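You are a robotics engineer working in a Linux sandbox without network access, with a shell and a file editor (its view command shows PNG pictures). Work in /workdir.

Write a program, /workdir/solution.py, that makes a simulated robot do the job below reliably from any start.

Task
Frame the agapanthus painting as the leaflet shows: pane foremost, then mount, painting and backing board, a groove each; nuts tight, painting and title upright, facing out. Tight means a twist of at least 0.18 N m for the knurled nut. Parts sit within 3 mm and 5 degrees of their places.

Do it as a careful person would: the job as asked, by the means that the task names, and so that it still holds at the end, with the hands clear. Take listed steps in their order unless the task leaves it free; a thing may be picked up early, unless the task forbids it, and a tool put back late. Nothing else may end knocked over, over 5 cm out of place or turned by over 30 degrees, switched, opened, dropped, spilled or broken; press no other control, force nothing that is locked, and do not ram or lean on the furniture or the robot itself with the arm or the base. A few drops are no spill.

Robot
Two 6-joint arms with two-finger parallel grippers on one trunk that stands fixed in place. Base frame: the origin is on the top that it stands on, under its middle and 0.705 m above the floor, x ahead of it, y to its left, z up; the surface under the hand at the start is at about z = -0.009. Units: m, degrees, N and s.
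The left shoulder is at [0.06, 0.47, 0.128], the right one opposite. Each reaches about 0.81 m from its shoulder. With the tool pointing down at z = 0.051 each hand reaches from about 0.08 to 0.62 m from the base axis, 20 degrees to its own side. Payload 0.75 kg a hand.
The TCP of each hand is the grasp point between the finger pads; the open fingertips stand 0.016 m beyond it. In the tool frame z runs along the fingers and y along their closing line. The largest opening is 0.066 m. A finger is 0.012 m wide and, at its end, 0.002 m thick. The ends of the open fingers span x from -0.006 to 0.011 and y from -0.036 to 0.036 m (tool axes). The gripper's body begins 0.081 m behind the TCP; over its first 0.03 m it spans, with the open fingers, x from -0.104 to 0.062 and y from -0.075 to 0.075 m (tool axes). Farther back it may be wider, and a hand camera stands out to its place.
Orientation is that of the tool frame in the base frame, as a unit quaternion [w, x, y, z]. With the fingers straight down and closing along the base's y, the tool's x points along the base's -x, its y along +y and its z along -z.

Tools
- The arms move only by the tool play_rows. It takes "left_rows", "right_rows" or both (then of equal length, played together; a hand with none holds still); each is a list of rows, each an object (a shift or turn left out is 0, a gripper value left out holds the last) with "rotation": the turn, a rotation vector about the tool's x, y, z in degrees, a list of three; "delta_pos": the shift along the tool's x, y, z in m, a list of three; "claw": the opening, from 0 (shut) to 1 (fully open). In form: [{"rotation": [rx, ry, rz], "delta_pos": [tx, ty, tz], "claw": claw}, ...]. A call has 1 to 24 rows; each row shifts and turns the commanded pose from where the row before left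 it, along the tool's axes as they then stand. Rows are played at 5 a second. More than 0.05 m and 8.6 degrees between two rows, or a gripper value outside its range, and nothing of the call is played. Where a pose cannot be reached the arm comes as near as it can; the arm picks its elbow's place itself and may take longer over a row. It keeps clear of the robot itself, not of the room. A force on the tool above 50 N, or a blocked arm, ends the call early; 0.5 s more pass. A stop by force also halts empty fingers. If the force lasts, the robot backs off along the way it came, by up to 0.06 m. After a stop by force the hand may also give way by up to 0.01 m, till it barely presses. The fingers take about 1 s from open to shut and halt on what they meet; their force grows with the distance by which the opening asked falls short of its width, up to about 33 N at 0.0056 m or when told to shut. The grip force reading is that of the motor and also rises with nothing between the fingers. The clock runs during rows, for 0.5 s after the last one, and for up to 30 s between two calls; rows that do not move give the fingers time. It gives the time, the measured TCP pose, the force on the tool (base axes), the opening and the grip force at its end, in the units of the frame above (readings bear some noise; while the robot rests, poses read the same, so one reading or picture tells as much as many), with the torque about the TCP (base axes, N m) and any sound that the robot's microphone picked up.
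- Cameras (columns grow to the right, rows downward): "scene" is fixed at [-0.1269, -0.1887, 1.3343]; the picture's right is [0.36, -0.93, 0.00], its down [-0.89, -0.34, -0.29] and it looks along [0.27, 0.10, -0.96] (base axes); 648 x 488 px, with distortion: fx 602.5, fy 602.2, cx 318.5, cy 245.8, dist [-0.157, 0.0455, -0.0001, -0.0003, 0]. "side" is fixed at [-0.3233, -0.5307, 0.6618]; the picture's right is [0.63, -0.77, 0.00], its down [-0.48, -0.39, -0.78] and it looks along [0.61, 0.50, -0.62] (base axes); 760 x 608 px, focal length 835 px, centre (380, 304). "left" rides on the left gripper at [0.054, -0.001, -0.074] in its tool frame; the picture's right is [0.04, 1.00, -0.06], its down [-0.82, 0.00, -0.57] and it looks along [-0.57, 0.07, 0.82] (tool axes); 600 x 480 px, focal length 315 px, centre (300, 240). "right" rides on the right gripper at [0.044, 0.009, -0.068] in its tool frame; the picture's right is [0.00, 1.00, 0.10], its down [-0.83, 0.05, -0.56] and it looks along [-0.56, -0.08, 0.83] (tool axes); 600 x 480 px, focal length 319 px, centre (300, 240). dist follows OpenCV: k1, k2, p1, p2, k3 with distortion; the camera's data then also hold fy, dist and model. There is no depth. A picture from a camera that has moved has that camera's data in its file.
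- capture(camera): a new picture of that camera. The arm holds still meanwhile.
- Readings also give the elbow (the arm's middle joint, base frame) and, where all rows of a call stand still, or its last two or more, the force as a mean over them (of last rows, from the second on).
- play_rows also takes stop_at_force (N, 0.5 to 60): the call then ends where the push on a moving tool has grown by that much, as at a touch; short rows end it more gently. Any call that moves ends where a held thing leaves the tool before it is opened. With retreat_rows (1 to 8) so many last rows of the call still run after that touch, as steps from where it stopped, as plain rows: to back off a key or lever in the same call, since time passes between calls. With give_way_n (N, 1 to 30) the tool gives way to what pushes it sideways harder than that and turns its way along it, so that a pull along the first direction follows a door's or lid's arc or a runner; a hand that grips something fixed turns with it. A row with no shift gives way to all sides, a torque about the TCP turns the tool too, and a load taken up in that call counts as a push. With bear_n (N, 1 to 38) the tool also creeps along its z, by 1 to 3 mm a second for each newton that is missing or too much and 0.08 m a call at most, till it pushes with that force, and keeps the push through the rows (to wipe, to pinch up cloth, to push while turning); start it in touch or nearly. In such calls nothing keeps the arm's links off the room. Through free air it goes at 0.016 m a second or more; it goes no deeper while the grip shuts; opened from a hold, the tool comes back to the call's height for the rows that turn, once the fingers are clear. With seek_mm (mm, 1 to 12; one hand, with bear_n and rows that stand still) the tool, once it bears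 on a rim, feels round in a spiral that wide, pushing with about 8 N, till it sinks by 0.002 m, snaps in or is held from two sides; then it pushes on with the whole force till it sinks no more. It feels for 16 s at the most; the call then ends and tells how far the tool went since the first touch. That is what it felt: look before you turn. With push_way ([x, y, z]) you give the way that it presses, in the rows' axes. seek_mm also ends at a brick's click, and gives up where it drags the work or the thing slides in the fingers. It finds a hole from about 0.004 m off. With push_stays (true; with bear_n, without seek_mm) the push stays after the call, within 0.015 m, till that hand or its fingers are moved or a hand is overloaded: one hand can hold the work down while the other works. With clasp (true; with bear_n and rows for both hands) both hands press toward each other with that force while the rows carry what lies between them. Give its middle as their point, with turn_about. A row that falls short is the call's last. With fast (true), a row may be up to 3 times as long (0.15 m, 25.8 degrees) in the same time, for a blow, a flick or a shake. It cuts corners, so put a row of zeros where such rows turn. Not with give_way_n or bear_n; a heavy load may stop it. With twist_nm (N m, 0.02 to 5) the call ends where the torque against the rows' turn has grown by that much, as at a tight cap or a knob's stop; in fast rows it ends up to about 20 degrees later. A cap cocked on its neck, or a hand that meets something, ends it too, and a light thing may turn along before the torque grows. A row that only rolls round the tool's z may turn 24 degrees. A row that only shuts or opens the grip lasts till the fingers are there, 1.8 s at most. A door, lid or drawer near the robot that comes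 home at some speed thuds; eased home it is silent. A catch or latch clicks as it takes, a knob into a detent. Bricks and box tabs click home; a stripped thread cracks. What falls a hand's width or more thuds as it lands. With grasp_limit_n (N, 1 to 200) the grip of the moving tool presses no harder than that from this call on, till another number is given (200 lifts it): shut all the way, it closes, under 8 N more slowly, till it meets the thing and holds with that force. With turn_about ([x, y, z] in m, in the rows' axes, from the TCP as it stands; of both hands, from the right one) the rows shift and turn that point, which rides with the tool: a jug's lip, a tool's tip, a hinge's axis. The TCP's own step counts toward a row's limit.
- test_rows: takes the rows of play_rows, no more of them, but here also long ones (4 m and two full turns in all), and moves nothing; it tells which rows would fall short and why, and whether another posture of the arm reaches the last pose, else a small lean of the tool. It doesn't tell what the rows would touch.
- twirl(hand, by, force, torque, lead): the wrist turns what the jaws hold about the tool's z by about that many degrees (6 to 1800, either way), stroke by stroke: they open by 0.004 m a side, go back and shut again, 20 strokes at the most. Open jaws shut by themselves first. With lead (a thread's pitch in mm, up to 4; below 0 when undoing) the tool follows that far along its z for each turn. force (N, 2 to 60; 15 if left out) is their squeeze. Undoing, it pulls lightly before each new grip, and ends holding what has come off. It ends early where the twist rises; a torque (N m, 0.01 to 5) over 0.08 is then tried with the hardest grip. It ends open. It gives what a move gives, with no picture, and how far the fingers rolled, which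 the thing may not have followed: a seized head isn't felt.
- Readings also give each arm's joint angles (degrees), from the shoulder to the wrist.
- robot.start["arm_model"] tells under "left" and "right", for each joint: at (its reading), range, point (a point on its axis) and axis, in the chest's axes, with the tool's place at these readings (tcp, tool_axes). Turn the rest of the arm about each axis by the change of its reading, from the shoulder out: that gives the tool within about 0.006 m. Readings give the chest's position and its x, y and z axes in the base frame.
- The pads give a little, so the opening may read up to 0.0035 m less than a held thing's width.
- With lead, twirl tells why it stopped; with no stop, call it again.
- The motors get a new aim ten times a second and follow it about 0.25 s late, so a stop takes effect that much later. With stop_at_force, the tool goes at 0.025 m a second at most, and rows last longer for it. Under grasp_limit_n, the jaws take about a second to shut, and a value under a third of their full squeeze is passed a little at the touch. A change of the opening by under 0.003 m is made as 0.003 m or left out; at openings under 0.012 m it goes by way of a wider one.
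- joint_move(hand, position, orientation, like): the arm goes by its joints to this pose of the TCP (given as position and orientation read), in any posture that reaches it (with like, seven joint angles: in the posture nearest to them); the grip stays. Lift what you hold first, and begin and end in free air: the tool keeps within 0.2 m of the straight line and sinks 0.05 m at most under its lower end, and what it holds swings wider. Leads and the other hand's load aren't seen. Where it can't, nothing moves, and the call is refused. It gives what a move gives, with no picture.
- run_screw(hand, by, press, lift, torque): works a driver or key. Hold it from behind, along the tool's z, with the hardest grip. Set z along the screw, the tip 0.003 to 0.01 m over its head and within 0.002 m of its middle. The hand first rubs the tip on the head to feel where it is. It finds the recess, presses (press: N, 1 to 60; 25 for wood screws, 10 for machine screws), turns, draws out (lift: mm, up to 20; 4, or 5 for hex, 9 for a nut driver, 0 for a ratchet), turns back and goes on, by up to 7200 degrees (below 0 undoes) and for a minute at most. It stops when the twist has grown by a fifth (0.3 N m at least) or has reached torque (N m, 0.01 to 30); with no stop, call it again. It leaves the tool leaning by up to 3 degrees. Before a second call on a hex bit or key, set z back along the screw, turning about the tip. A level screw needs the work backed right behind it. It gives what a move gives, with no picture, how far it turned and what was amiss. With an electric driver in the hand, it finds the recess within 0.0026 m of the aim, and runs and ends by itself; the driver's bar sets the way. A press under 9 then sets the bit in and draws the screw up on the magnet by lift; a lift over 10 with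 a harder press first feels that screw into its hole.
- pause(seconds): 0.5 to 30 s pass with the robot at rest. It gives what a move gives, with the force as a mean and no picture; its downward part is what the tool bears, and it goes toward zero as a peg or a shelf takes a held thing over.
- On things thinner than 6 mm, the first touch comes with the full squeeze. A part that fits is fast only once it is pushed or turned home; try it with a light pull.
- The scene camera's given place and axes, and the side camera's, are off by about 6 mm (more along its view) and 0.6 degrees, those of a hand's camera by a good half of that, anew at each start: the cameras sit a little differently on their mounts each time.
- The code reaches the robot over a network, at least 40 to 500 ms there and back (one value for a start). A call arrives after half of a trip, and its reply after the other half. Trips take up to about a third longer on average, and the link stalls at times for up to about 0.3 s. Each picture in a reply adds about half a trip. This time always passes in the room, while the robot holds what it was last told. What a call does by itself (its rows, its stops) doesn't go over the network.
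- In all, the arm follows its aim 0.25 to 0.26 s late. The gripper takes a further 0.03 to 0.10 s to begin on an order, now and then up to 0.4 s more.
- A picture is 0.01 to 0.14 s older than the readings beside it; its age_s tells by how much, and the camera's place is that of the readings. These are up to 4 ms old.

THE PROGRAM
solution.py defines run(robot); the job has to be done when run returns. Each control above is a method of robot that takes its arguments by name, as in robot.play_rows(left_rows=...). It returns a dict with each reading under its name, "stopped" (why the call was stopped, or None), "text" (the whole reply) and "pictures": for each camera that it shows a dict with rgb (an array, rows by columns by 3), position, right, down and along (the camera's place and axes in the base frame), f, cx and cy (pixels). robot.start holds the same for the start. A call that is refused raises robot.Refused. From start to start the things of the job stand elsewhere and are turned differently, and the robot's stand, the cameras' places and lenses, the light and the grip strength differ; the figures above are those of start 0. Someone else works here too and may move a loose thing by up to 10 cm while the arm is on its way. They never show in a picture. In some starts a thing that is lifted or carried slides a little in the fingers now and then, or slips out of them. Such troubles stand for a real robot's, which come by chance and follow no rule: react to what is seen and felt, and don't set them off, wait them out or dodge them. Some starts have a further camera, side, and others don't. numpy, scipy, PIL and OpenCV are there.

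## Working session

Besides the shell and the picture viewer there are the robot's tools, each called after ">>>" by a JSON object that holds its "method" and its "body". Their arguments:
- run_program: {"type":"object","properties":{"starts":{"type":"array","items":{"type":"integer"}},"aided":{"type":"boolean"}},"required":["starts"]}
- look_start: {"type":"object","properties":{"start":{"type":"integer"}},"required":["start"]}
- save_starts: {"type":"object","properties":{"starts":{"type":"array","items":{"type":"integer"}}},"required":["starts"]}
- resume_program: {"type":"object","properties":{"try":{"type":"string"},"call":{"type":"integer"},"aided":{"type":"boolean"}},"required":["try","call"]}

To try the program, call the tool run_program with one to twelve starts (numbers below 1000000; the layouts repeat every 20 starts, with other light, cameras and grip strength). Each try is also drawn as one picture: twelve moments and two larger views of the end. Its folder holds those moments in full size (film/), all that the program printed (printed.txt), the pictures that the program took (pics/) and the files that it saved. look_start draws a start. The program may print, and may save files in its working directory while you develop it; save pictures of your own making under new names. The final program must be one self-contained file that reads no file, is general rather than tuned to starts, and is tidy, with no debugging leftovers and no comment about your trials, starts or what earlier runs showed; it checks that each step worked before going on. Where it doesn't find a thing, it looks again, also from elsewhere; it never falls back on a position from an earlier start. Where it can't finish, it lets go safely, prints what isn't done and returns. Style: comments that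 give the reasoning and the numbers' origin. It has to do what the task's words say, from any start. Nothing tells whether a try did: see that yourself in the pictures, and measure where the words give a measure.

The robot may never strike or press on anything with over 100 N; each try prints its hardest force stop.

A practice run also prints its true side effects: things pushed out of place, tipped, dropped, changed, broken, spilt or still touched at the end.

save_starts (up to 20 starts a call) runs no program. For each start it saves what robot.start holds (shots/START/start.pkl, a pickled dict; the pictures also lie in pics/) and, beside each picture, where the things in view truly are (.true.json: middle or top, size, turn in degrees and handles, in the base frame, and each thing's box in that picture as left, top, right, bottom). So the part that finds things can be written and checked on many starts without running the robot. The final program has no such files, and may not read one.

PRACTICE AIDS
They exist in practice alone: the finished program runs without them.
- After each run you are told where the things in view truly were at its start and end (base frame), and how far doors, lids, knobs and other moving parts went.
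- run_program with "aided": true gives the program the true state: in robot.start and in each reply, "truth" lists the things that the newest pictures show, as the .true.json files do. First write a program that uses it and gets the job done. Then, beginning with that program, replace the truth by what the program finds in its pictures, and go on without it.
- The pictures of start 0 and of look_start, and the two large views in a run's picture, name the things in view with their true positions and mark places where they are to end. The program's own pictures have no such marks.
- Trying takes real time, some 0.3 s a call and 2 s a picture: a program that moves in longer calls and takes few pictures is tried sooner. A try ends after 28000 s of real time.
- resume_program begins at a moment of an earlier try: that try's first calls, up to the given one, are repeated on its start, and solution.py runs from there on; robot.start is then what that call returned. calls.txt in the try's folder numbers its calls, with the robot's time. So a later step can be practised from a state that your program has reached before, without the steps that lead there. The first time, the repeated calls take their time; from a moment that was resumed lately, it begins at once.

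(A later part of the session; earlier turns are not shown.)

```bash
cd /workdir && cat src/g_bench.py src/h_survey.py
```

```text
# ---------------------------------------------------------------------------------- bench

# The robot's own stand, as (middle, half size): the mast's foot, the mast, and under each arm
# a plate and a turret, the latter with the 35 mm by which the robot itself keeps off it.
FIXTURES = [((0, 0, 0.04), (0.056, 0.056, 0.065)), ((-0.1, 0, 0.4), (0.125, 0.03, 0.3))]
FIXTURES += [((0, y, 0), (0.16, 0.11, 0.012)) for y in both(0.47)]
FIXTURES += [((0, y, 0.06), (0.15, 0.09, 0.08)) for y in both(0.47)]
# The arms stay over the table: beyond its far edge and its ends stand a wall and furniture.
FIXTURES += [((0.95, 0, 0.5), (0.2, 1, 0.5)), ((0.3, 0.93, 0.3), (1, 0.2, 0.3)),
             ((0.3, -0.93, 0.3), (1, 0.2, 0.3))]
NUDGED = spread((5, 5, 0.05), (0.02, 0.02, 3))      # a loose thing that may have been touched
IN_SLOT = spread((1.5, 0.8, 0.3), (3, 0.1, 0.4))    # a plate leans in its slot either way
STOCK = {'left rack': [('pane', -RACK_SLOT_Y), ('painting', RACK_SLOT_Y)],
         'right rack': [('mount', -RACK_SLOT_Y), ('backing board', RACK_SLOT_Y)],
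         'holder': [('title', 0)]}


class Bench:
    """The robot, its cameras and all that is known of the things before it."""

    def __init__(self, robot):
        self.robot, self.estimate = robot, Estimate()
        self.table = Body(self.estimate, None, shift(z=-0.005), spread((0, 0, 6), 0))
        self.things = {name: Thing(self.estimate, name) for name in SHAPES}
        self.frame = self.things['frame']
        self.arms = {side: Arm(self, side) for side in SIDE}
        self.cameras = {side: arm.camera for side, arm in self.arms.items()}
        self.cameras['scene'] = Body(self.estimate, None,
                                     camera_pose(robot.start['pictures']['scene']),
                                     spread((5, 5, 12), 0.5))
        self.leaflet = None     # the pose of its lower edge

    def call(self, control, **arguments):
        try:
            reply = getattr(self.robot, control)(**arguments)
        except self.robot.Refused as refusal:
            raise Trouble(f'{control} was refused: {refusal}') from refusal
        for arm in self.arms.values():
            arm.read(reply)
        return reply

    def other(self, arm):
        return next(other for other in self.arms.values() if other is not arm)

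    def riders(self, body):
        return [thing for thing in self.things.values() if thing.parent is body]

    def known(self):
        def placed(body):
            return placed(body.parent) if isinstance(body, Thing) else body is not None

        return [thing for thing in self.things.values() if placed(thing)]

    def leaflet_boxes(self, margin=0.0):
        """It is 0.39 to 0.47 m wide and up to 0.29 m high, and leans back some 20 degrees."""
        if self.leaflet is None:
            return []
        middle = self.leaflet @ turn(X, -17 * DEG) @ shift(0, 0.1, 0.1)
        return [(middle, (0.2 + margin, 0.1 + margin / 7, 0.21))]

    def boxes(self, without=()):
        """(pose, half size) for all known things."""
        boxes = []
        for thing in self.known():
            if thing not in without:
                pose = thing.pose()
                boxes += [(pose @ shift(*(low + high) / 2), (high - low) / 2)
                          for low, high in thing.shape.boxes * self.estimate.size()]
        return boxes

    def room(self, arm=None, without=()):
        """What stands in the way; for a given arm, the other arm too."""
        boxes = [(shift(*middle), half) for middle, half in FIXTURES]
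        boxes += self.leaflet_boxes(0.045) + self.boxes([*without, arm and arm.load()])
        if not all(self.things[name].parent for name in ('frame',) + RACKS):
            boxes.append((shift(0.35, 0, 0), (0.3, 0.36, 0.175)))   # a tall thing may be anywhere
        if self.leaflet is None:
            far = max([0.38] + [thing.middle()[X] for thing in self.known()]) + 0.08
            boxes.append((shift(far) @ turn(Y, 17 * DEG) @ shift(0.1, 0, 0.1), (0.1, 0.6, 0.21)))
        return Room(boxes, [self.other(arm).balls()] if arm else [], self.table.pose()[Z, 3])

    # Going places.

    def park(self, arm):
        """Draw the arm in beside the work, out of the scene camera's and the other arm's way."""
        q = np.array([25 * SIDE[arm.side], -32, 105, 0, 95, 0]) * DEG
        if np.abs(arm.q - q).max() > 4 * DEG:
            arm.travel(q)

    def go(self, arm, q, opening=None):
        """Travel to a posture; the other arm makes way if it has to."""
        other = self.other(arm)
        if arm.gap(q, Room([], [other.balls()], -1)) < TRAVEL_GAP or arm.route(q) is None:
            self.park(other)
        arm.travel(q, opening)

    def viewpoints(self, arm, target, distances, room):
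        """Clear postures in which the hand's camera has target above its fingers, and the
        camera's pose in each."""
        random, count = np.random.default_rng(0), 6000
        tools = (pointing_down(random.uniform(-180, 180, count) * DEG,
                               random.uniform(-50, 95, count) * DEG)
                 @ turn(X, random.normal(0, 20 * DEG, count)))
        ahead = np.geomspace(*distances, count)[:, None, None] * [0, -0.2, 0.98]
        tools[:, :3, 3] = target - carry(tools @ arm.camera.on_parent(), ahead)[:, 0]
        postures = arm.joints(tools)
        postures = postures[joint_room(postures) > 3 * DEG]
        postures = postures[arm.gap(postures, room) > TRAVEL_GAP + 3 * arm.doubt()]
        return postures, arm.pose_at(postures) @ arm.camera.on_parent()

    def go_to_any(self, arm, postures, costs):
        """Travel to the cheapest of these postures that can be got to; gives its index or None."""
        for index in np.argsort(costs)[:15:3]:
            if np.isfinite(costs[index]) and arm.route(postures[index]) is not None:
                arm.travel(postures[index], None if arm.load() else MAX_OPENING)
                return index
        return None

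    # Looking.

    def picture(self, camera):
        data = self.robot.capture(camera=camera)['pictures'][camera]
        balls = [arm.balls(on_tool=hand_balls(arm.opening)) for arm in self.arms.values()]
        return Picture(data, self.cameras[camera], [np.concatenate(part) for part in zip(*balls)])

    def look(self, *cameras):
        """Take pictures and fit all known things to them."""
        look, known = Look(self.estimate, [self.picture(name) for name in cameras]), self.known()
        look.align([thing for thing in known
                    if not thing.shape.clear and not isinstance(thing.parent, Arm)], known)
        for thing in sorted(known, key=lambda thing: (
                thing.parent is not self.table, thing.shape.clear,
                -sum(marks.count for marks in look.marks([thing], ())))):
            look.follow(thing, known)
        return look

    def stand_at(self, thing, picture, pose):
        """Put a thing on the table where a top view of this picture has it."""
        thing.put(self.table, NUDGED, lambda x: self.table.pose(x) @ inv(self.table.pose()) @ pose)
        thing.loosen(spread((40, 40, 0), (0, 0, 5)))
        ends = np.array([[thing.shape.low[X], 0, 0.016], [thing.shape.high[X], 0, 0.016]])
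        seen = carry(picture.view(thing), ends)

        def moved(x):
            pixels = picture.project(carry(picture.view(thing, x), ends)) - picture.project(seen)
            return pixels.reshape(x.shape[:-1] + (4,))

        doubt = 4 * MM + 0.05 * thing.shape.high[X]
        self.estimate.constrain(moved, np.full(4, doubt * picture.focal[X] / seen[:, Z].mean()))
        # A stand comes with its plates; which sheet is which is told later, from nearby.
        for name, y in STOCK.get(thing.name, ()):
            stand_seat(thing, y).receive(self.things[name])

    def slot_darkness(self, picture, y):
        """How much darker than its banks the frame's base is where the title's slot would be."""
        points = np.stack(np.meshgrid(np.linspace(-22, 22, 12), y + np.array([-7, -1, 0, 1, 7]),
                                      BASE_TOP), -1)[:, :, 0] * MM
        colours, seen = picture.colours(carry(self.frame.stretched(), points))
        eye = inv(picture.view(self.frame))[:3, 3]
        if seen.mean() < 0.8 or ray_hits(eye, points[2], self.frame.shape.boxes).any():
            return 0.15         # halfway between a plain base and a slot
        grey = np.median(colours.mean(2), axis=1) + 1
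        return 1 - grey[1:4].min() / grey[[0, 4]].min()

    def find_in(self, thing, look, seats):
        """Put a thing in the one of these seats where most of its edges show, and tell whether
        that is enough. Between sheets, a wrong seat finds half of them by chance."""
        if len(seats) > 1:
            before = self.estimate.snapshot()

            def attempt(seat):
                self.estimate.restore(before)
                seat.receive(thing)
                return look.fits[thing] if look.fit(thing, self.known()) else 0

            attempt(max(seats, key=attempt))
        return look.confirms(thing)

    def find_near(self, thing, look):
        """Search for a large thing within some 10 cm of where it was."""
        before, base = self.estimate.snapshot(), thing.base
        for angle in (0, 20 * DEG, -20 * DEG):
            thing.base = base @ turn(Z, angle)
            thing.loosen(spread((45, 45, 0), (0, 0, 10)))
            if look.fit(thing, self.known(), 0.7):
                thing.put(self.table, NUDGED)
                return True
            self.estimate.restore(before)
        thing.base = base
        return False

    def find(self, thing, look):
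        """Search a whole picture for a thing that stands on the table."""
        picture = look.picture
        riders = self.riders(thing)
        was, thing.parent = heading(thing.pose()), None
        candidates, room = TopView(self, picture).candidates(thing), Room(self.boxes(), [], -1)
        before = self.estimate.snapshot()

        def attempt(pose):
            self.estimate.restore(before)
            self.stand_at(thing, picture, pose)
            look.fit(thing, self.known())
            stands_free = room.gaps(thing.middle()[None], 0.8 * thing.shape.high[Y])[0] > 0
            return stands_free * (look.fits[thing] or 0)

        qualities = []
        for pose in candidates:
            qualities.append(attempt(pose))
            if qualities[-1] > 0.8:
                break
        if max(qualities, default=0) < GOOD_FIT:
            self.estimate.restore(before)
            thing.parent = None
            return False
        pose = candidates[np.argmax(qualities)]
        attempt(pose)
        # The title's slot tells the frame's front. Once parts are in it, they may hide the slot.
        if thing is self.frame and (
                abs(wrap(heading(pose) - was)) > np.pi / 2 if riders else
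                self.slot_darkness(picture, -TITLE_Y) > self.slot_darkness(picture, TITLE_Y)):
            attempt(pose @ turn(Z, np.pi))
        thing.loosen(NUDGED / 2)
        return True


# --------------------------------------------------------------------------------- survey

class Watch:
    """An arm that looks at some points, each time from where that tells most that is new."""

    def __init__(self, arm, points, distances=(0.13, 0.38), keep_clear=(), face=None):
        self.arm, self.points, self.distances = arm, np.array(points), distances
        self.face = face                        # the normal of a plate, not to be seen edge on
        self.keep_clear = list(keep_clear)      # balls: where the other arm is going to be
        self.information = np.tile(np.eye(3) / (2 * MM) ** 2, (len(self.points), 1, 1))

    def move(self):
        """Go to the next viewpoint; tells whether there was one."""
        arm, room = self.arm, self.arm.bench.room(self.arm)
        solids = arm.bench.boxes([arm.bench.other(arm).load()]) + arm.bench.leaflet_boxes()
        scene = Room(solids, list(room.balls), room.floor)
        room.balls += self.keep_clear
        postures, cameras = arm.bench.viewpoints(arm, self.points.mean(0), self.distances, room)
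        if not len(postures):
            return False
        nearest = norm(cameras[:, :3, 3] - self.points[0], axis=1).argsort()[:500]
        postures, cameras = postures[nearest], cameras[nearest]
        seen = carry(inv(cameras), self.points)
        right, down = seen[..., X] / seen[..., Z], seen[..., Y] / seen[..., Z]
        # The picture is free above the fingers, and between them.
        shown = (np.abs(right) < 0.8) & (np.abs(down + 0.15) < 0.45) & (seen[..., Z] > 0.06)
        shown &= (down < -0.15) | (np.abs(right) < 0.22)
        shown &= ~np.array([scene.hides(camera[:3, 3], self.points) for camera in cameras])
        rays = self.points - cameras[:, None, :3, 3]
        lengths = norm(rays, axis=2)[..., None, None]
        if self.face is not None:
            shown &= np.abs(rays @ self.face) > 0.35 * norm(rays, axis=2)
        # Before the leaflet's print, edges are easily mistaken.
        leaflet = Room(arm.bench.leaflet_boxes(), [], -1)
        worth = shown * np.where([leaflet.hides(eye, eye + 9 * (self.points - eye))
                                  for eye in cameras[:, :3, 3]], 0.4, 1)
        across = np.eye(3) - rays[..., None] * rays[..., None, :] / lengths ** 2
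        totals = self.information + worth[..., None, None] * across / (lengths / 500) ** 2
        costs = np.sqrt(np.einsum('nkii,i->nk', inv(totals), [1, 1, 0.1])).mean(1) / MM
        costs += 0.04 * norm(postures - arm.q, axis=1)
        index = arm.bench.go_to_any(arm, postures, np.where(shown.any(1), costs, np.inf))
        if index is not None:
            self.information = totals[index]
        return index is not None

    def looks(self, count):
        """Looks from so many viewpoints, as far as there are any."""
        for _ in range(count):
            if not self.move():
                return
            yield self.arm.bench.look(self.arm.side)


def look_from(arm, way, point, distances):
    """A look at a point, as nearly as may be from that way; None if out of reach."""
    postures, cameras = arm.bench.viewpoints(arm, point, distances, arm.bench.room(arm))
    ways = cameras[:, :3, 3] - point
    costs = norm(ways / norm(ways, axis=1, keepdims=True) - np.divide(way, norm(way)), axis=1)
    if arm.bench.go_to_any(arm, postures, costs + 0.02 * norm(postures - arm.q, axis=1)) is None:
        return None
    return arm.bench.look(arm.side)


def search(bench, things):
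    """Find things on the table: by the scene camera, else by going over it with the hands'."""
    for arm in bench.arms.values():
        bench.park(arm)
    look = bench.look('scene')
    if bench.leaflet is None:
        bench.leaflet = TopView(bench, look.picture, 0).leaflet()
    missing = [thing for thing in things if not bench.find(thing, look)]
    for y, x, arm in itertools.product((0.25, 0.07), (0.33, 0.15, 0.48), bench.arms.values()):
        if missing and not arm.load():
            look = look_from(arm, UP, np.array([x, y * SIDE[arm.side], 0]), (0.28, 0.42))
            missing = [thing for thing in missing if not (look and bench.find(thing, look))]
            bench.park(arm)
    if missing:
        raise Trouble('not to be seen: ' + ', '.join(thing.name for thing in missing))


def recover(bench, thing, seats):
    """Find a lost part: it may have dropped into its seat or back into its stand, or lie about."""
    for seat in filter(None, (thing.home, seats[0])):
        seat.receive(thing)
        arm = min(bench.arms.values(), key=lambda arm: norm(shoulder(arm.side) - thing.middle()))
        bench.park(bench.other(arm))
        top, face = thing.at(0, 0, thing.shape.high[Z] / MM + 2)[:3, 3], thing.pose()[:3, Y]
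        seen = [bench.find_in(thing, look, seat.and_neighbours()) and look.confirms(thing, 0.7)
                for look in Watch(arm, [top], face=face).looks(2)]
        if seen and all(seen):
            return
        thing.parent = None
    if thing.name not in LOOSE:
        raise Trouble(f'the {thing.name} is neither in its stand nor in the frame')
    search(bench, [thing])


# How the sheets look against the table, as logarithms: blue over red, red over green (doubled)
# and brightness (a third, as it changes with the shade). The pane is nearly the table itself.
SHEET_LOOKS = {'mount': (0.8, -0.7, -0.33), 'backing board': (-0.33, 0.36, -0.2),
               'painting': (0.1, -0.06, 0.09), 'pane': (0.05, -0.14, -0.1)}


def face_colours(picture, plate, half_x, zs):
    """Logarithms of red, green and blue over a part of a plate's face, less the table's."""
    points = np.stack(np.meshgrid(np.linspace(-half_x, half_x, 60), 0, np.linspace(*zs, 15)), -1)
    colours, seen = picture.colours(carry(plate.stretched(), points.reshape(-1, 3) * MM))
    table = np.median(picture.rgb[np.isinf(picture.robot_depth)], axis=0)
    return np.log((colours[seen] + 8) / (table + 8)).T


def tell_sheets_apart(bench):
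    """Seen from over a rack's middle, neither of its sheets hides the other."""
    slots, looks = [], []
    for arm, name in zip(bench.arms.values(), RACKS):
        rack = bench.things[name]
        look = look_from(arm, UP, rack.middle(), (0.25, 0.32))
        for sheet, y in STOCK[name]:
            colours = look and face_colours(look.picture, bench.things[sheet], 72, (91, 102))
            if colours is None or not colours.size:
                raise Trouble(f'the sheets in the {name} cannot be seen')
            red, green, blue = colours
            slots.append(stand_seat(rack, y))
            looks.append(np.median([blue - red, 2 * (red - green), colours.mean(0) / 3], axis=1))
    order = min(itertools.permutations(SHEETS),
                key=lambda names: norm(np.subtract([SHEET_LOOKS[name] for name in names], looks)))
    for name, slot in zip(order, slots):
        slot.receive(bench.things[name])


def survey(bench):
    """Find all things, tell the sheets apart and learn the errors of both arms."""
    things = bench.things
    search(bench, [things[name] for name in ('frame',) + RACKS + ('holder', 'rail') + NUTS])
    tell_sheets_apart(bench)
    for arm, rack in zip(bench.arms.values(), RACKS):
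        bench.park(bench.other(arm))
        points = [things[rack].at(0, 0, RACK_TOP + 5), bench.frame.at(0, 0, POST_TOP)]
        list(Watch(arm, [point[:3, 3] for point in points], (0.22, 0.34)).looks(3))
```

```bash
cd /workdir && cat src/i_plan.py src/k_job.py
```

```text
# ------------------------------------------------------------------------------- planning

LIFT = 45                   # mm: parts are taken from straight above, and lifted so far
NUT_LIFT = 24               # mm: that brings the fingertips over a nut on its stud
POST_LIFT = 75              # mm: the same for a post of the frame
WORKABLE, EASY = 0.25, 0.55     # see ease()
IN_GROOVE = spread((0.6, 0.4, 0.5), 0.3)    # a sheet's play in the frame
ON_STUD = spread((0.6, 0.4, 2.5), 0.4)      # the rail or a nut may also stick above its place
IN_PLACE, IN_LINE = 2.5 * MM, 3.5 * DEG     # a little inside what the task allows


class Hold:
    """The ways to grip a kind of part, in mm and degrees: where the fingertips may go (in its
    axes), how the tool may be turned and leant, how wide the part is there, how far its ends
    reach from its middle, and how exactly it has to be aimed."""

    def __init__(self, xs, y, zs, yaws, tilts, best_tilt, width, opening, reach=0,
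                 tolerance=spread((0.45, 0.55, 1.2), (1.5, 0.6, 0.3)), pad=PAD_MIDDLE):
        xs, zs, yaws, tilts = np.array(list(itertools.product(xs, zs, yaws, tilts)), float).T
        # The fingertip is 9 mm wide; the heights are meant for its lower corner.
        zs += 4.5 * np.abs(np.sin(tilts * DEG))
        self.tips = np.c_[xs, y + 0 * xs, np.where(np.abs(tilts) < 90, zs, NUT_TOP - zs)]
        self.turns = pointing_down(yaws * DEG, tilts * DEG) @ shift(-pad, 0, -FINGERTIP)
        self.width, self.opening = width * MM, opening * MM
        self.best_tilt, self.reach, self.tolerance = best_tilt, reach, tolerance

    def dislike(self, grasps):
        """Off its middle, or held less deep, a part turns in the fingers more easily."""
        xs, _, zs = carry(grasps, FINGERTIP * UP).T / MM
        tilts = np.arcsin(grasps[:, Z, X]) / DEG
        return 0.25 * (xs / 50) ** 2 + 0.1 * ((tilts - self.best_tilt) / 30) ** 2 + 0.06 * zs


# Leant by 35 degrees, the hand's camera looks straight down.
SHEET_HOLD = Hold(range(-45, 46, 15), 0, [SHEET_TOP - 24], (0, 180), range(-30, 66, 6), 30,
                  width=3, opening=26, reach=SHEET_X)
# A nut that lies on its head is gripped from its underside.
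NUT_HOLD = Hold([0], 0, [4], range(0, 360, 20), (0, 15, 30, 42, 54, -54, 147, -147), 0,
                width=2 * NUT_RADIUS, opening=46,
                tolerance=spread((0.5, 0.5, 1.2), (1.5, 1.5, 20)), pad=0)
HOLDS = {
    **dict.fromkeys(SHEETS, SHEET_HOLD), **dict.fromkeys(NUTS, NUT_HOLD),
    'rail': Hold(range(-75, 76, 15), 0, [4], (0, 180), range(-30, 61, 6), 30,
                 width=2 * RAIL_Y, opening=56, reach=STUD_X),
    # Across its faces the gripper's body would meet the frame, so the title is held by its ends.
    'title': Hold([0], 0, (11.5, 17), (90, 270), range(-60, 61, 3), 39, width=2 * TITLE_X,
                  opening=66, reach=TITLE_X, tolerance=spread((0.5, 0.4, 1.2), (1.5, 1, 0.5))),
    # Dragged by its top the frame would tip, so a post is held as low as the fingers reach.
    'frame': Hold((-80, 80), STUD_Y, [80], (0, 180), range(4, 61, 8), 40,
                  width=POST_Y[1] - POST_Y[0], opening=60),
}


class Seat:
    """A place for a part: a point (mm) of its stand, and a pose from there. Heights above it,
    in mm: where the part enters (0 on the table), is let go, and is clear to be carried."""

    def __init__(self, stand, point=(0, 0, 0), turned=np.eye(4), mouth=0.0, let_go=0.0,
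                 clear=LIFT, slack=ON_STUD, pivot=np.eye(4)):
        self.stand, self.point, self.turned, self.pivot = stand, np.array(point), turned, pivot
        self.mouth, self.let_go, self.clear, self.slack = mouth, let_go, clear, slack

    def pose(self, height=0.0, x=None):
        offset = self.stand.estimate.scaled(self.point + height * UP, x)
        return self.stand.pose(x) @ offset @ self.turned

    def posture(self, arm, grasp, height):
        """The posture that holds the part so high over its place."""
        straight = min(height, self.mouth or height)
        pose = self.pose(straight)
        return raised(arm.joints(pose @ grasp), pose[:3, 3], arm.side, (height - straight) * MM)

    def receive(self, thing):
        """Take it that the thing has been let go here."""
        thing.put(self.stand, self.slack, lambda x: self.pose(0, x), self.pivot)
        if self.slack is IN_SLOT:
            thing.home = self

    def and_neighbours(self):
        """This seat, and the free grooves that a sheet meant for it might have got into."""
        behind = [y for y in GROOVE_Y.values() if y > self.point[Y] and self.slack is IN_GROOVE]
        return [self] + [Seat(self.stand, (0, y, GROOVE_FLOOR), self.turned, slack=IN_GROOVE)
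                         for y in behind]

    def miss(self, thing):
        """How far the thing's corners are from their places; a nut may be turned any way."""
        corners = np.array(list(itertools.product(*zip(thing.shape.low, thing.shape.high))))
        corners[:, :2] *= thing.shape is not NUT
        return norm(carry(thing.pose(), corners) - carry(self.pose(), corners), axis=1).max()

    def holds(self, thing):
        lean = np.arccos(min(thing.pose()[:3, Z] @ self.pose()[:3, Z], 1))
        return thing.parent is self.stand and self.miss(thing) < IN_PLACE and lean < IN_LINE


def frame_seats(frame, name, end=0):
    """Where a part belongs in the frame; one without a front may go in either way round."""
    either_way = turn(Z, np.array([0, np.pi]))
    if name in SHEETS:
        # The fingers stay above the other sheets, so this one slides the last bit by itself.
        return [Seat(frame, (0, GROOVE_Y[name], GROOVE_FLOOR), turned, POST_TOP - GROOVE_FLOOR, 27,
                     STUD_TOP - GROOVE_FLOOR + 15, IN_GROOVE)
                for turned in either_way[:1 if name == 'painting' else 2]]
    if name == 'rail':
        return [Seat(frame, (0, STUD_Y, POST_TOP), turned, STUD_TOP - POST_TOP, clear=55)
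                for turned in either_way]
    if name == 'title':
        return [Seat(frame, (0, TITLE_Y, TITLE_FLOOR), mouth=BASE_TOP - TITLE_FLOOR, clear=35,
                     slack=spread((0.6, 0.4, 1.5), (3, 0.4, 0.4)))]
    return [Seat(frame, (end * STUD_X, STUD_Y, STUD_TOP - LEAD_IN), turned, LEAD_IN, clear=30)
            for turned in turn(Z, np.arange(0, 360, 40) * DEG)]


def table_seat(bench, pose, resting=np.eye(4)):
    turned = shift(*pose[:2, 3]) @ turn(Z, heading(pose)) @ resting
    return Seat(bench.table, turned=turned, slack=NUDGED, pivot=inv(resting))


def stand_seat(stand, y, turned=np.eye(4), let_go=0.0):
    floor = RACK_FLOOR if stand.name in RACKS else HOLDER_FLOOR
    return Seat(stand, (0, y, floor), turned, stand.shape.high[Z] / MM - floor, let_go,
                slack=IN_SLOT)


def grasps_of(thing):
    """The tool's poses, in the thing's axes, that there are to choose from."""
    if isinstance(thing.parent, Arm):
        return inv(thing.on_parent())[None]
    return thing.estimate.scaled(HOLDS[thing.name].tips) @ HOLDS[thing.name].turns


def ease(arm, q, opening, room):
    """How well the arm passes each row of postures: 0 at the limit, and 1 with 12 degrees left
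    in each joint, 4 mm round the fingers' ends and 20 mm round the rest."""
    result = np.minimum(joint_room(q).min(1) / (12 * DEG), 1)
    result[np.abs(np.diff(q, axis=1)).max((1, 2)) > 40 * DEG] = -9      # a joint would flip over
    gaps = room.gaps(*arm.balls(q[result > 0], hand_balls(opening))).min(1)
    gaps = np.minimum(gaps[:, :TIP_BALLS].min(1) / (4 * MM), gaps[:, TIP_BALLS:].min(1) / (20 * MM))
    result[result > 0] = np.minimum(result[result > 0], gaps)
    return result


def ease_of_taking(bench, thing, pose=None, lift=LIFT):
    """For each arm and grasp, the ease of taking the thing where it is, or at another pose."""
    if pose is None and isinstance(thing.parent, Arm):
        return np.array([[1.0 if arm is thing.parent else -9] for arm in bench.arms.values()])
    pose = thing.unleant() if pose is None else pose
    poses = np.array([shift(z=share * lift * MM) @ pose for share in (0, 0.5, 1)])
    tools, room = poses @ grasps_of(thing)[:, None], bench.room(without=[thing])
    return np.array([ease(arm, arm.joints(tools), HOLDS[thing.name].opening, room)
                     for arm in bench.arms.values()])


def ease_of_putting(bench, thing, seats):
    """For each seat, arm and grasp, the ease of putting the thing there."""
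    grasps, room = grasps_of(thing), bench.room(without=[thing])

    def postures(seat, arm):
        heights = seat.let_go, (seat.let_go + seat.mouth) / 2, seat.mouth, seat.clear
        return np.stack([seat.posture(arm, grasps, height) for height in heights], 1)

    return np.array([[ease(arm, postures(seat, arm), HOLDS[thing.name].opening, room)
                      for arm in bench.arms.values()] for seat in seats])


def ease_of_screwing(bench, nut, seat):
    """For each arm and grasp; the hand has to stand plumb to roll the nut round."""
    plumb = grasps_of(nut)[:, Z, Z] < -0.999
    return np.where(plumb, ease_of_taking(bench, nut, seat.pose(), NUT_LIFT), -9)


class Plan:
    """The best arm, grasp and seat for bringing a thing to one of these seats."""

    def __init__(self, bench, thing, seats):
        self.thing, self.hold, grasps = thing, HOLDS[thing.name], grasps_of(thing)
        taking, putting = ease_of_taking(bench, thing), ease_of_putting(bench, thing, seats)
        least = np.minimum(taking, putting)
        scores = least + 0.1 * (taking + putting) + (least > WORKABLE) - self.hold.dislike(grasps)
        # After a trouble, chance has a say, so that the same thing is not tried over and over.
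        scores += np.random.default_rng(thing.troubles).uniform(0, 0.15 * thing.troubles, least.shape)
        seat, arm, grasp = best = np.unravel_index(scores.argmax(), scores.shape)
        self.seat, self.arm, self.grasp = seats[seat], list(bench.arms.values())[arm], grasps[grasp]
        self.ease = least[best]


def footprint_gaps(room, thing, poses):
    """The clearance round a thing's lowest part, if it stood at each of these poses."""
    low, high = thing.shape.boxes[0] * thing.estimate.size()
    rim = np.array(outline(*np.c_[low, high][:2], 8 * MM))
    points = np.linspace(rim[:, 0], rim[:, 1], 14).reshape(-1, 3)
    return room.gaps(carry(poses, points), 0, floor=False).min(-1)


def resting_places(bench, thing):
    """Seats where a thing can be left for a while: a free slot for a plate, else the table."""
    if thing.name in LOOSE:
        random, room = np.random.default_rng(0), bench.room(without=[thing])
        spots = [table_seat(bench, shift(x, y) @ turn(Z, yaw)) for x, y, yaw in
                 random.uniform((0.08, -0.36, -np.pi), (0.5, 0.36, np.pi), (900, 3))]
        return [spot for spot in spots if footprint_gaps(room, thing, spot.pose()) > 25 * MM]
    # A rack's slots are deeper than the title's foot below the fingers.
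    return [stand_seat(rack, y, turned, 6 * (thing.name == 'title'))
            for rack in map(bench.things.get, RACKS) for y in both(RACK_SLOT_Y)
            for turned in turn(Z, np.array([0, np.pi]))
            if all(rider.on_parent()[Y, 3] * y < 0 for rider in bench.riders(rack))]


def relay_plan(bench, thing, seats):
    """The plan that sets a thing down where a hand can take it anew for its seat, or None."""
    taking, putting = ease_of_taking(bench, thing), ease_of_putting(bench, thing, seats).max(0)
    best, best_ease = None, WORKABLE
    for spot in resting_places(bench, thing):
        least = np.minimum(ease_of_taking(bench, thing, spot.pose()), putting).max()
        if least > best_ease:
            least = min(least, np.minimum(taking, ease_of_putting(bench, thing, [spot])).max())
        if least > best_ease:
            best, best_ease = spot, least
        if best_ease > 0.8:
            break
    return best and Plan(bench, thing, [best])


def tilting_plan(bench, nut, tilt):
    """The plan that sets a nut down on the table with this tilt."""
    rests = NUT.resting(tilt, bench.estimate.size()) @ turn(Z, np.arange(0, 360, 20) * DEG)
    plans = []
    for spot in resting_places(bench, nut)[:40]:
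        plans.append(Plan(bench, nut, [table_seat(bench, spot.pose(), rest) for rest in rests]))
        if plans[-1].ease > EASY:
            break
    return max(plans, key=lambda plan: plan.ease)


def transfer_plan(bench, thing, seats):
    """Straight to a seat if that is workable; else to where the thing can be taken anew."""
    plan = Plan(bench, thing, seats)
    if plan.ease < WORKABLE:
        plan = relay_plan(bench, thing, seats) or plan
    if plan.ease <= 0 and isinstance(thing.parent, Arm):
        plan = Plan(bench, thing, resting_places(bench, thing))
    if plan.ease <= 0:
        raise Trouble(f'no hand can bring the {thing.name} to its place')
    return plan


def outlook(bench, thing, seats, least=-np.inf):
    """How easily the thing can be fitted where the frame stands, if that is above least.
    It may be set down and taken anew on the way, but for a plate that is the last resort."""
    result = ease_of_screwing(bench, thing, seats[0]).max() if thing.shape is NUT else 1
    if result > least and thing.parent is not bench.frame:
        taking, putting = ease_of_taking(bench, thing), ease_of_putting(bench, thing, seats[:2])
        if thing.name in LOOSE:
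            return min(result, taking.max(), putting.max())
        relayed = 0.4 * np.minimum(taking.max(1, keepdims=True), putting).max()
        result = min(result, max(np.minimum(taking, putting).max(), relayed))
    return result


def drag_tools(poses, grasps):
    """The tool's poses for each grasp: coming on, dragging the frame through poses, going off."""
    tools, off = poses @ grasps[..., None, :, :], shift(z=-POST_LIFT * MM)
    return np.concatenate([tools[..., :1, :, :] @ off, tools, tools[..., -1:, :, :] @ off], -3)


def drag_plan(bench, thing, seats):
    """The arm, the grasp and the poses for the shortest drag of the frame after which the thing
    is easy to fit, or else for the one that helps most. None if none helps."""
    frame, random = bench.frame, np.random.default_rng(0)
    start, base, grasps = upright(frame.pose()), frame.base, grasps_of(frame)
    grasps = grasps[grasps[:, X, Z] * grasps[:, X, 3] < 0]      # those from outside
    room = bench.room(without=[frame] + bench.riders(frame))
    # Between the racks only moves along the frame's own axes pass, so these are drawn more
    # often (the cube), and a turn may be left till late. It counts by the way of the frame's ends.
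    moves = random.normal(size=(2000, 3)) ** 3
    moves *= np.linspace(0.015, 0.22, len(moves))[:, None] / norm(moves, axis=1, keepdims=True)
    shares = np.linspace(0, 1, 9)
    least_gaps = np.minimum(footprint_gaps(room, frame, start) + (5 * shares - 2) * MM, 10 * MM)
    best, best_outlook = None, outlook(bench, thing, seats) + 0.1
    for (x, y, arc), delay in zip(moves, itertools.cycle((1, 1, 3))):
        poses = np.array([start @ shift(share * x, share * y) @ turn(Z, share ** delay * arc / 0.11)
                          for share in shares])
        if (footprint_gaps(room, frame, poses) < least_gaps).any():
            continue
        eases = np.array([ease(arm, arm.joints(drag_tools(poses, grasps)), HOLDS['frame'].opening,
                               room) for arm in bench.arms.values()])
        if eases.max() < WORKABLE + 0.15:
            continue
        frame.base = inv(bench.table.pose()) @ poses[-1] @ inv(start) @ bench.table.pose() @ base
        after, frame.base = outlook(bench, thing, seats, best_outlook), base
        if after > best_outlook:
            scores = eases - HOLDS['frame'].dislike(grasps)
            arm, grasp = np.unravel_index(scores.argmax(), scores.shape)
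            best, best_outlook = (list(bench.arms.values())[arm], grasps[grasp], poses), after + 0.03
            if after > EASY + 0.15:
                break
    return best


# ------------------------------------------------------------------------------------ job

class Job:
    """Fits the parts one by one. Each step is chosen afresh from what is known, so after any
    trouble the work simply goes on from where things now are."""

    def __init__(self, robot):
        self.bench = Bench(robot)
        self.fitted = {}        # for each part that is done, its seat

    def run(self):
        bench, things = self.bench, self.bench.things
        try:
            survey(bench)
        except Trouble as trouble:
            print(f'Looking again, for {trouble}')
            survey(bench)
        for name in SHEETS + ('rail',):
            self.fit(things[name])
        for nut, end in self.nuts_and_studs():
            self.fit(nut, end)
        self.fit(things['title'])

    def nuts_and_studs(self):
        """Each nut with the stud that it gets to best. The handier nut goes first, as the frame
        may have to be drawn aside for the other."""
        bench = self.bench
        nuts = sorted((bench.things[name] for name in NUTS),
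                      key=lambda nut: -ease_of_taking(bench, nut).max())
        return max((list(zip(nuts, ends)) for ends in ((1, -1), (-1, 1))), key=lambda pairs: sum(
            max(Plan(bench, nut, frame_seats(bench.frame, nut.name, end)).ease, 0)
            for nut, end in pairs))

    def fit(self, thing, end=0):
        seats = frame_seats(self.bench.frame, thing.name, end)
        troubles = []
        for attempt in range(16):
            try:
                self.step(thing, seats, EASY if attempt == 0 else WORKABLE + 0.1)
            except Trouble as trouble:
                print(f'{thing.name}: {trouble}')
                troubles.append(str(trouble))
                thing.troubles += 1
            if thing in self.fitted:
                thing.slack = np.zeros(6)       # from now on it only moves with the frame
                return
            if troubles and troubles[-5:] == 5 * troubles[-1:]:
                break
        raise Trouble(f'the {thing.name} could not be fitted')

    def step(self, thing, seats, wanted_ease):
        """Do the next thing that brings this part nearer to being done."""
        bench = self.bench
        if isinstance(thing.parent, Arm) and not thing.parent.holds(HOLDS[thing.name].width):
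            thing.parent = None
        if bench.frame.parent is None:
            search(bench, [bench.frame])
        if thing.parent is None:
            recover(bench, thing, seats)
        held, in_frame = isinstance(thing.parent, Arm), thing.parent is bench.frame
        seat = min(seats, key=lambda seat: seat.miss(thing))
        if thing.shape is not NUT and seat.holds(thing):
            self.fitted[thing] = seat
            return
        for arm in bench.arms.values():
            if not arm.load():
                bench.park(arm)
        check_frame(bench)
        cramped = not held and outlook(bench, thing, seats) < wanted_ease
        drag = cramped and drag_plan(bench, thing, seats)
        if drag:
            drag_frame(*drag)
        elif in_frame and thing.shape is NUT:
            screwing = Screwing(bench, thing, seat)
            screwing.run()
            self.fitted[thing] = screwing.seat
        else:
            Transfer(transfer_plan(bench, thing, seats)).run()

    def leave(self):
        """Put down what is still held, and take the hands away."""
        bench = self.bench
        for arm in 3 * sorted(bench.arms.values(), key=lambda arm: arm.load() is not None):
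            try:
                if arm.load():
                    Transfer(Plan(bench, arm.load(), resting_places(bench, arm.load()))).run()
                bench.park(arm)
            except Trouble as trouble:
                print(trouble)


def run(robot):
    job = Job(robot)
    try:
        job.run()
    except Trouble as trouble:
        print(f'Stopped: {trouble}')
    job.leave()
    undone = [name for name in SHEETS + ('rail',) + NUTS + ('title',)
              if job.bench.things[name] not in job.fitted]
    print('Not done: ' + ', '.join(undone) if undone else 'The painting is framed.')
```

```bash
cd /workdir && cat src/j_handle.py
```

```text
# ------------------------------------------------------------------------------- handling

HOVER = 3.0                 # mm over the mouth, while aiming
# The pads centre a part and square it to themselves; it shifts and turns along them only.
ALONG_PADS = np.array([1, 0, 1, 0, 1, 0])
IN_GRIP = spread((2, 0.3, 2.5), (0.3, 3.5, 0.3))


class Transfer:
    """Carries out a plan: takes the thing, brings it over its seat and puts it in."""

    def __init__(self, plan):
        self.arm, self.thing, self.seat = plan.arm, plan.thing, plan.seat
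        self.hold, self.grasp, self.bench = plan.hold, plan.grasp, plan.arm.bench
        self.ends = np.outer((-1, 1), (self.hold.reach, 0, 0)) * MM     # they meet the mouth first
        self.watch = None

    def run(self):
        if self.thing.parent is not self.arm:
            self.take()
        check_frame(self.bench)
        self.bench.go(self.arm, self.posture(self.seat.clear))
        try:
            self.approach()
            if self.seat.mouth:
                self.enter()
                self.lower()
            else:
                self.set_down()
        except Trouble:
            self.arm.rise(self.way_out())
            raise
        self.release()

    def way_out(self):
        """How far the part has to rise to be clear of what it stands in."""
        if self.thing.parent is None:
            return LIFT * MM
        top = self.seat.pose(self.seat.clear)[Z, 3]
        return max(top - carry(self.thing.pose(), self.ends)[:, Z].min(), MM)

    # Taking.

    def grasping(self, height):
        """The tool's pose so high over the grasp. A leaning plate is gripped upright."""
        pose, tip = self.thing.unleant(), carry(self.grasp, FINGERTIP * UP)
        lean = carry(self.thing.pose(), tip) - carry(pose, tip)
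        return shift(*lean + height * MM * UP) @ pose @ self.grasp

    def take(self):
        arm, thing = self.arm, self.thing
        lift = self.way_out() if thing.parent is self.bench.frame else LIFT * MM
        self.bench.go(arm, arm.joints(self.grasping(LIFT)), self.hold.opening)
        self.bench.look(arm.side)
        try:
            # At 22 mm the fingertips are about level with the thing's top: the last look.
            arm.glide(self.grasping(22))
            arm.settle(self.grasping(22), spread(1.5, 1.5))
            if not self.bench.look(arm.side).confirms(thing):
                thing.parent = None
                raise Trouble(f'the {thing.name} is not seen where it was')
            if norm((self.grasping(22) - arm.pose())[:2, 3]) > 6 * MM:
                raise Trouble(f'the {thing.name} is seen beside the fingers')
            arm.glide(self.grasping(1.5), 6 * MM)
            arm.settle(self.grasping(0), spread(1, 1), tries=12)
            arm.grip(0)
            self.check_grip()
            thing.put(arm, IN_GRIP, self.gripped, self.grasp)
        finally:
            arm.rise(lift)
        self.check_grip()

    def gripped(self, x):
        tool = self.arm.pose(x)
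        offset = to_vector(inv(tool) @ self.thing.pose(x) @ self.grasp) * ALONG_PADS
        return tool @ from_vector(offset) @ inv(self.grasp)

    def check_grip(self):
        arm, opening = self.arm, self.arm.opening
        if not arm.holds(self.hold.width):
            self.thing.parent = None
            arm.grip(self.hold.opening)
            raise Trouble(f'the fingers stood {opening / MM:.1f} mm apart, '
                          f'which is not the width of the {self.thing.name}')

    # Aiming.

    def posture(self, height):
        return self.seat.posture(self.arm, inv(self.thing.on_parent()), height)

    def offsets(self, x=None):
        """Where the part's two ends are, from where they enter the mouth."""
        relative = inv(self.seat.pose(self.seat.mouth, x)) @ self.thing.pose(x)
        return carry(relative, self.ends) - self.ends

    def height(self):
        """Over the mouth, in the mm of the parts' tables."""
        return self.offsets()[:, Z].mean() / self.bench.estimate.size()[Z] / MM

    def doubt(self):
        return norm(self.bench.estimate.slopes(lambda x: self.offsets(x)[..., :2])[1], axis=1).max()

    def measure(self, doubt=0.5 * MM):
        """Look with both hands' cameras until the part's place against its seat is sure."""
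        self.thing.loosen(IN_GRIP / 5)
        for leniency in (1, 1.1, 1.2, 1.27):
            self.check_grip()
            look = self.bench.look(*SIDE)
            sure = look.confirms(self.seat.stand) and self.doubt() < doubt * leniency ** 2
            if look.confirms(self.thing, 0.7 / leniency) and (sure or not self.seat.mouth):
                return
            self.watch.move()
        raise Trouble(f'the {self.thing.name} cannot be made out over its place')

    def hover(self, height, slack=1.0):
        in_hand = self.thing.on_parent()
        goal = self.arm.pose_at(self.posture(self.seat.mouth + height)) @ in_hand
        self.arm.settle(goal, slack * self.hold.tolerance, in_hand)

    def nod(self, height):
        """Move by the shoulder alone to so many mm over the mouth; gives the height reached."""
        rise = (height - self.height()) * MM
        rises = np.linspace(0, rise, 2 + int(abs(rise) / (8 * MM)))[1:]
        self.arm.follow(raised(self.arm.q, self.thing.pose()[:3, 3], self.arm.side, rises), False)
        return self.height()

    def approach(self):
        """Bring the idle hand's camera near, out of the part's way, and come down to the seat."""
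        arm, seat = self.arm, self.seat
        swept = [arm.balls(self.posture(height)) for height in np.linspace(0, seat.clear, 6)]
        half = self.thing.shape.high[Z] / 2 / MM
        points = [carry(seat.pose(seat.mouth + height), self.ends) for height in (0, half)]
        self.watch = Watch(self.bench.other(arm), np.vstack(points), keep_clear=swept,
                           face=seat.pose()[:3, Y] if self.hold.reach else None)
        self.watch.move()
        self.measure(1.5 * MM)
        if Plan(self.bench, self.thing, [seat]).ease < -0.2:
            raise Trouble(f'the {self.thing.name} sits too far askew in the fingers')
        self.hover(seat.clear - seat.mouth, 6)
        self.nod(10)
        self.hover(9, 2.5)

    def aim(self):
        self.hover(HOVER, 1.5)
        self.measure()
        self.hover(HOVER)

    # Putting.

    def enter(self):
        """Dip into the mouth. The joints stray by about half a millimetre on the way, so the part
        may come down on the rim instead; the soft arm then stays high, pressing a few newtons."""
        for attempt in range(12):
            if attempt % 3 == 2:
                self.watch.move()
            self.aim()
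            height = self.nod(-5)
            if -3 < height < -1:
                height = self.nod(-7)
            if height < -3:
                self.nod(-9)
                self.measure(MM)
                offsets = self.offsets()
                if offsets[:, Z].max() < -3 * MM and np.abs(offsets[:, :2]).max() < 3 * MM:
                    return
            self.nod(HOVER + 1)
            self.thing.loosen(IN_GRIP / 2)
        raise Trouble(f'the {self.thing.name} does not go in')

    def lower(self):
        """Go down as far as the part goes easily; a last 15 mm it may slide by itself."""
        arm, seat = self.arm, self.seat
        for enough in (3, 4, 15):
            if self.height() < seat.let_go - seat.mouth + enough:
                return
            arm.glide(seat.pose(seat.let_go) @ inv(self.thing.on_parent()), 6 * MM, learn=False)
            self.check_grip()
            self.thing.loosen(IN_GRIP / 5)
            self.bench.look(*SIDE)
        raise Trouble(f'the {self.thing.name} sticks on its way down')

    def set_down(self):
        self.aim()
        self.nod(-1.5)

    def release(self):
        arm, thing, seat = self.arm, self.thing, self.seat
        arm.grip(self.hold.width + 14 * MM)
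        seat.receive(thing)
        arm.rise(LIFT * MM)
        looks = itertools.chain([self.bench.look(*SIDE)], self.watch.looks(3))
        if not any(self.bench.find_in(thing, look, seat.and_neighbours()) for look in looks):
            thing.parent = None
            raise Trouble(f'the {thing.name} is not seen where it was let go')


# The twist is read from the wrist's motor, with some 0.02 N m of noise; the task asks for 0.18.
# From about 0.4 N m on, the frame itself would turn on the table.
TIGHT = 0.25
SNUG = 0.09                 # a nut that runs free shows no twist at all
FREE_RUN = 4.5 * 360 * DEG  # some 6 mm of thread lie above the rail, at about 1 mm a turn


class Screwing:
    """Runs a nut down its stud by strokes of the wrist, with the hand plumb, and tightens it."""

    def __init__(self, bench, nut, seat):
        self.bench, self.nut, self.hold = bench, nut, HOLDS[nut.name]
        self.seat = Seat(bench.frame, (*seat.point[:2], POST_TOP + RAIL_TOP),
                         slack=spread((0.2, 0.2, 3), 0.3))
        strokes = {arm: self.stroke_of(arm) for arm in bench.arms.values()}
        self.arm, self.stroke = max(strokes.items(), key=lambda item: len(item[1]))
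        self.posture = None         # the one that has the hand's axis on the stud
        self.idle_twists = []       # read on free turns forward: the wrist's own friction
        # Both studs are alike, so a nut that is done tells more exactly how far this one runs.
        done = [bench.things[name].turned for name in NUTS if name != nut.name]
        self.free_run = max(FREE_RUN, 0.85 * done[0])

    def plumb(self, yaw, height=0):
        """7 mm over the rail, the fingertips pass over it even if the arm sinks a little, and
        the pads are on the nut all its way down."""
        return shift(*self.seat.pose(7 + height)[:3, 3] + FINGERTIP * UP) @ pointing_down(yaw)

    def stroke_of(self, arm):
        """The longest run of postures over the nut, 10 degrees of roll apart, that are clear."""
        q = arm.joints(np.array([self.plumb(0, height) for height in (NUT_LIFT + 2, 0)]))
        q = np.tile(q, (31, 1, 1))
        q[..., 5] = np.arange(-150, 151, 10)[:, None] * DEG
        clear = ease(arm, q, self.hold.opening, self.bench.room(without=[self.nut])) > 0.1
        runs = [list(run) for good, run in itertools.groupby(range(31), clear.item) if good]
        return q[max(runs, key=len, default=[]), 0]

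    def run(self):
        arm = self.arm
        if len(self.stroke) < 10:
            raise Trouble(f'no hand can turn the {self.nut.name} there')
        first, last = self.stroke[[0, -1], 5]
        # Pictures from two ends of a half turn tell where the wrist's axis truly is.
        self.bench.go(arm, self.stroke[:19][-1], self.hold.opening)
        self.bench.look(arm.side)
        arm.roll(first)
        self.bench.look(arm.side)
        try:
            arm.glide(self.plumb(heading(arm.pose()), 2), 6 * MM)
            for _ in range(12 * 36 // len(self.stroke)):    # twice the turns that it should take
                if self.run_down(first, last) and self.tighten(first):
                    break
            else:
                raise Trouble(f'the {self.nut.name} does not come tight')
        finally:
            self.let_go()
            arm.rise(NUT_LIFT * MM)
        self.check_seating()

    def let_go(self):
        """The frame slides more easily than the arm gives way, so it has followed the hand."""
        self.arm.grip(self.hold.opening)
        self.bench.frame.loosen(NUDGED / 2)

    def take_hold(self, angle):
        """Grip the nut anew at this roll."""
        arm = self.arm
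        self.let_go()
        arm.roll(angle - 5 * DEG, self.posture)
        self.seat.receive(self.nut)
        if not self.bench.look(arm.side).confirms(self.bench.frame):
            raise Trouble('the frame is not seen where it was')
        arm.settle(self.plumb(heading(arm.pose())), spread((0.6, 0.6, 1.1), (1, 1, 20)), tries=16)
        self.posture = arm.q
        arm.roll(angle)
        self.idle_twists.append(arm.twist)
        arm.grip(0)
        self.check_hold()

    def check_hold(self):
        if not self.arm.holds(self.hold.width):
            raise Trouble(f'the {self.nut.name} is not felt between the fingers')

    def run_down(self, first, last):
        """One stroke; tells whether the nut has come snug. The frame would turn before the
        robot's own stop on twist acts, so the last turns are made in steps, feeling after each."""
        arm, nut = self.arm, self.nut
        self.take_hold(first)
        while arm.q[5] < last - 3 * DEG:
            step = np.clip(self.free_run - nut.turned, 12 * DEG, (12 if nut.snug else 100) * DEG)
            before = arm.q[5]
            stopped = arm.roll(min(before + step, last), self.posture, twist_nm=TIGHT)
            nut.turned += arm.q[5] - before
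            self.check_hold()
            if stopped or self.twist() > SNUG:
                nut.snug |= self.twist() > 1.5 * SNUG
                self.let_go()
                arm.regain_command()
                return True
            self.idle_twists.append(arm.twist)
        return False

    def wind(self, angle):
        """Turn on from the last command, so that the wrist stays wound up."""
        stopped = self.arm.send([self.arm.command + angle * np.eye(6)[5]])
        self.check_hold()
        if stopped:
            raise Trouble(f'the turn of the {self.nut.name} was stopped: {stopped}')

    def twist(self):
        return self.arm.twist - np.median(self.idle_twists)

    def tighten(self, angle):
        """Wind the soft wrist up in small steps, until two readings in a row are high enough.
        The pads may creep round the nut at first, so they take hold anew every 14 degrees.
        Gives False if the nut turns out to run free still."""
        arm = self.arm
        for _ in range(6):
            self.take_hold(angle)
            twists = [0]
            while arm.command[5] < angle + 14 * DEG or twists[-1] > TIGHT:
                self.wind(np.interp(twists[-1], (SNUG, TIGHT + SNUG), (2, 0.3)) * DEG)
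                twists.append(self.twist())
                if min(twists[-2:]) > TIGHT:
                    return True
            if np.mean(twists[-4:]) < SNUG / 2:
                break
            angle = arm.q[5]
        return False

    def check_seating(self):
        """A nut that binds on its way down would feel tight as well."""
        watch = Watch(self.arm, [self.seat.pose(NUT_TOP + 2)[:3, 3]])
        for _ in range(2):
            self.nut.put(self.bench.frame, self.seat.slack / 2, lambda x: self.seat.pose(0, x))
            if any([look.confirms(self.nut) for look in watch.looks(2)]) and self.seat.holds(self.nut):
                return
        raise Trouble(f'the {self.nut.name} feels tight, but is not seen down on the rail')


def drag_frame(arm, grasp, poses):
    """Draw the frame through these poses by one post."""
    bench, frame, hold = arm.bench, arm.bench.frame, HOLDS['frame']
    off = shift(z=-POST_LIFT * MM)
    bench.park(bench.other(arm))
    bench.go(arm, arm.joints(poses[0] @ grasp @ off), hold.opening)
    seen = bench.look(arm.side).confirms(frame)
    if not seen or norm((frame.pose() @ grasp - poses[0] @ grasp)[:3, 3]) > 10 * MM:
        raise Trouble('the frame is not seen where it was')
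    try:
        arm.glide(upright(frame.pose()) @ grasp)
        arm.settle(upright(frame.pose()) @ grasp, spread(1.5, 1), tries=5)
        arm.grip(0)
        if not arm.holds(hold.width):
            raise Trouble('the post is not felt between the fingers')
        # Against the frame's friction the soft arm trails by some 13 mm and 3 degrees. So it is
        # led by what it was last seen to trail, in the table's plane.
        lead = np.zeros(6)
        for pose in [*poses[1:], poses[-1], poses[-1]]:
            stopped = arm.glide(pose @ from_vector(lead) @ grasp, 6 * MM, learn=False)
            trail = to_vector(inv(arm.pose() @ inv(grasp)) @ pose) * [1, 1, 0, 0, 0, 1]
            lead = np.clip(lead + 0.6 * trail, -spread(20, 6), spread(20, 6))
            table_seat(bench, arm.pose() @ inv(grasp)).receive(frame)
            if stopped:
                raise Trouble(f'the frame does not slide: {stopped}')
    finally:
        arm.follow(arm.q, learn=False)      # unwind, or the hand would spring aside as it opens
        arm.grip(hold.opening)
        arm.glide(arm.pose() @ off)
    bench.look(arm.side)


def check_frame(bench):
    """Someone may have moved the frame, which no arm is to run into."""
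    frame, look = bench.frame, bench.look('scene')
    if look.fits[frame] is not None and not look.confirms(frame, GOOD_FIT - 0.1 * frame.troubles):
        if not bench.find_near(frame, look):
            frame.parent = None
            frame.troubles += 1     # perhaps this camera just sees it badly
        raise Trouble('the frame is not seen where it was')
```

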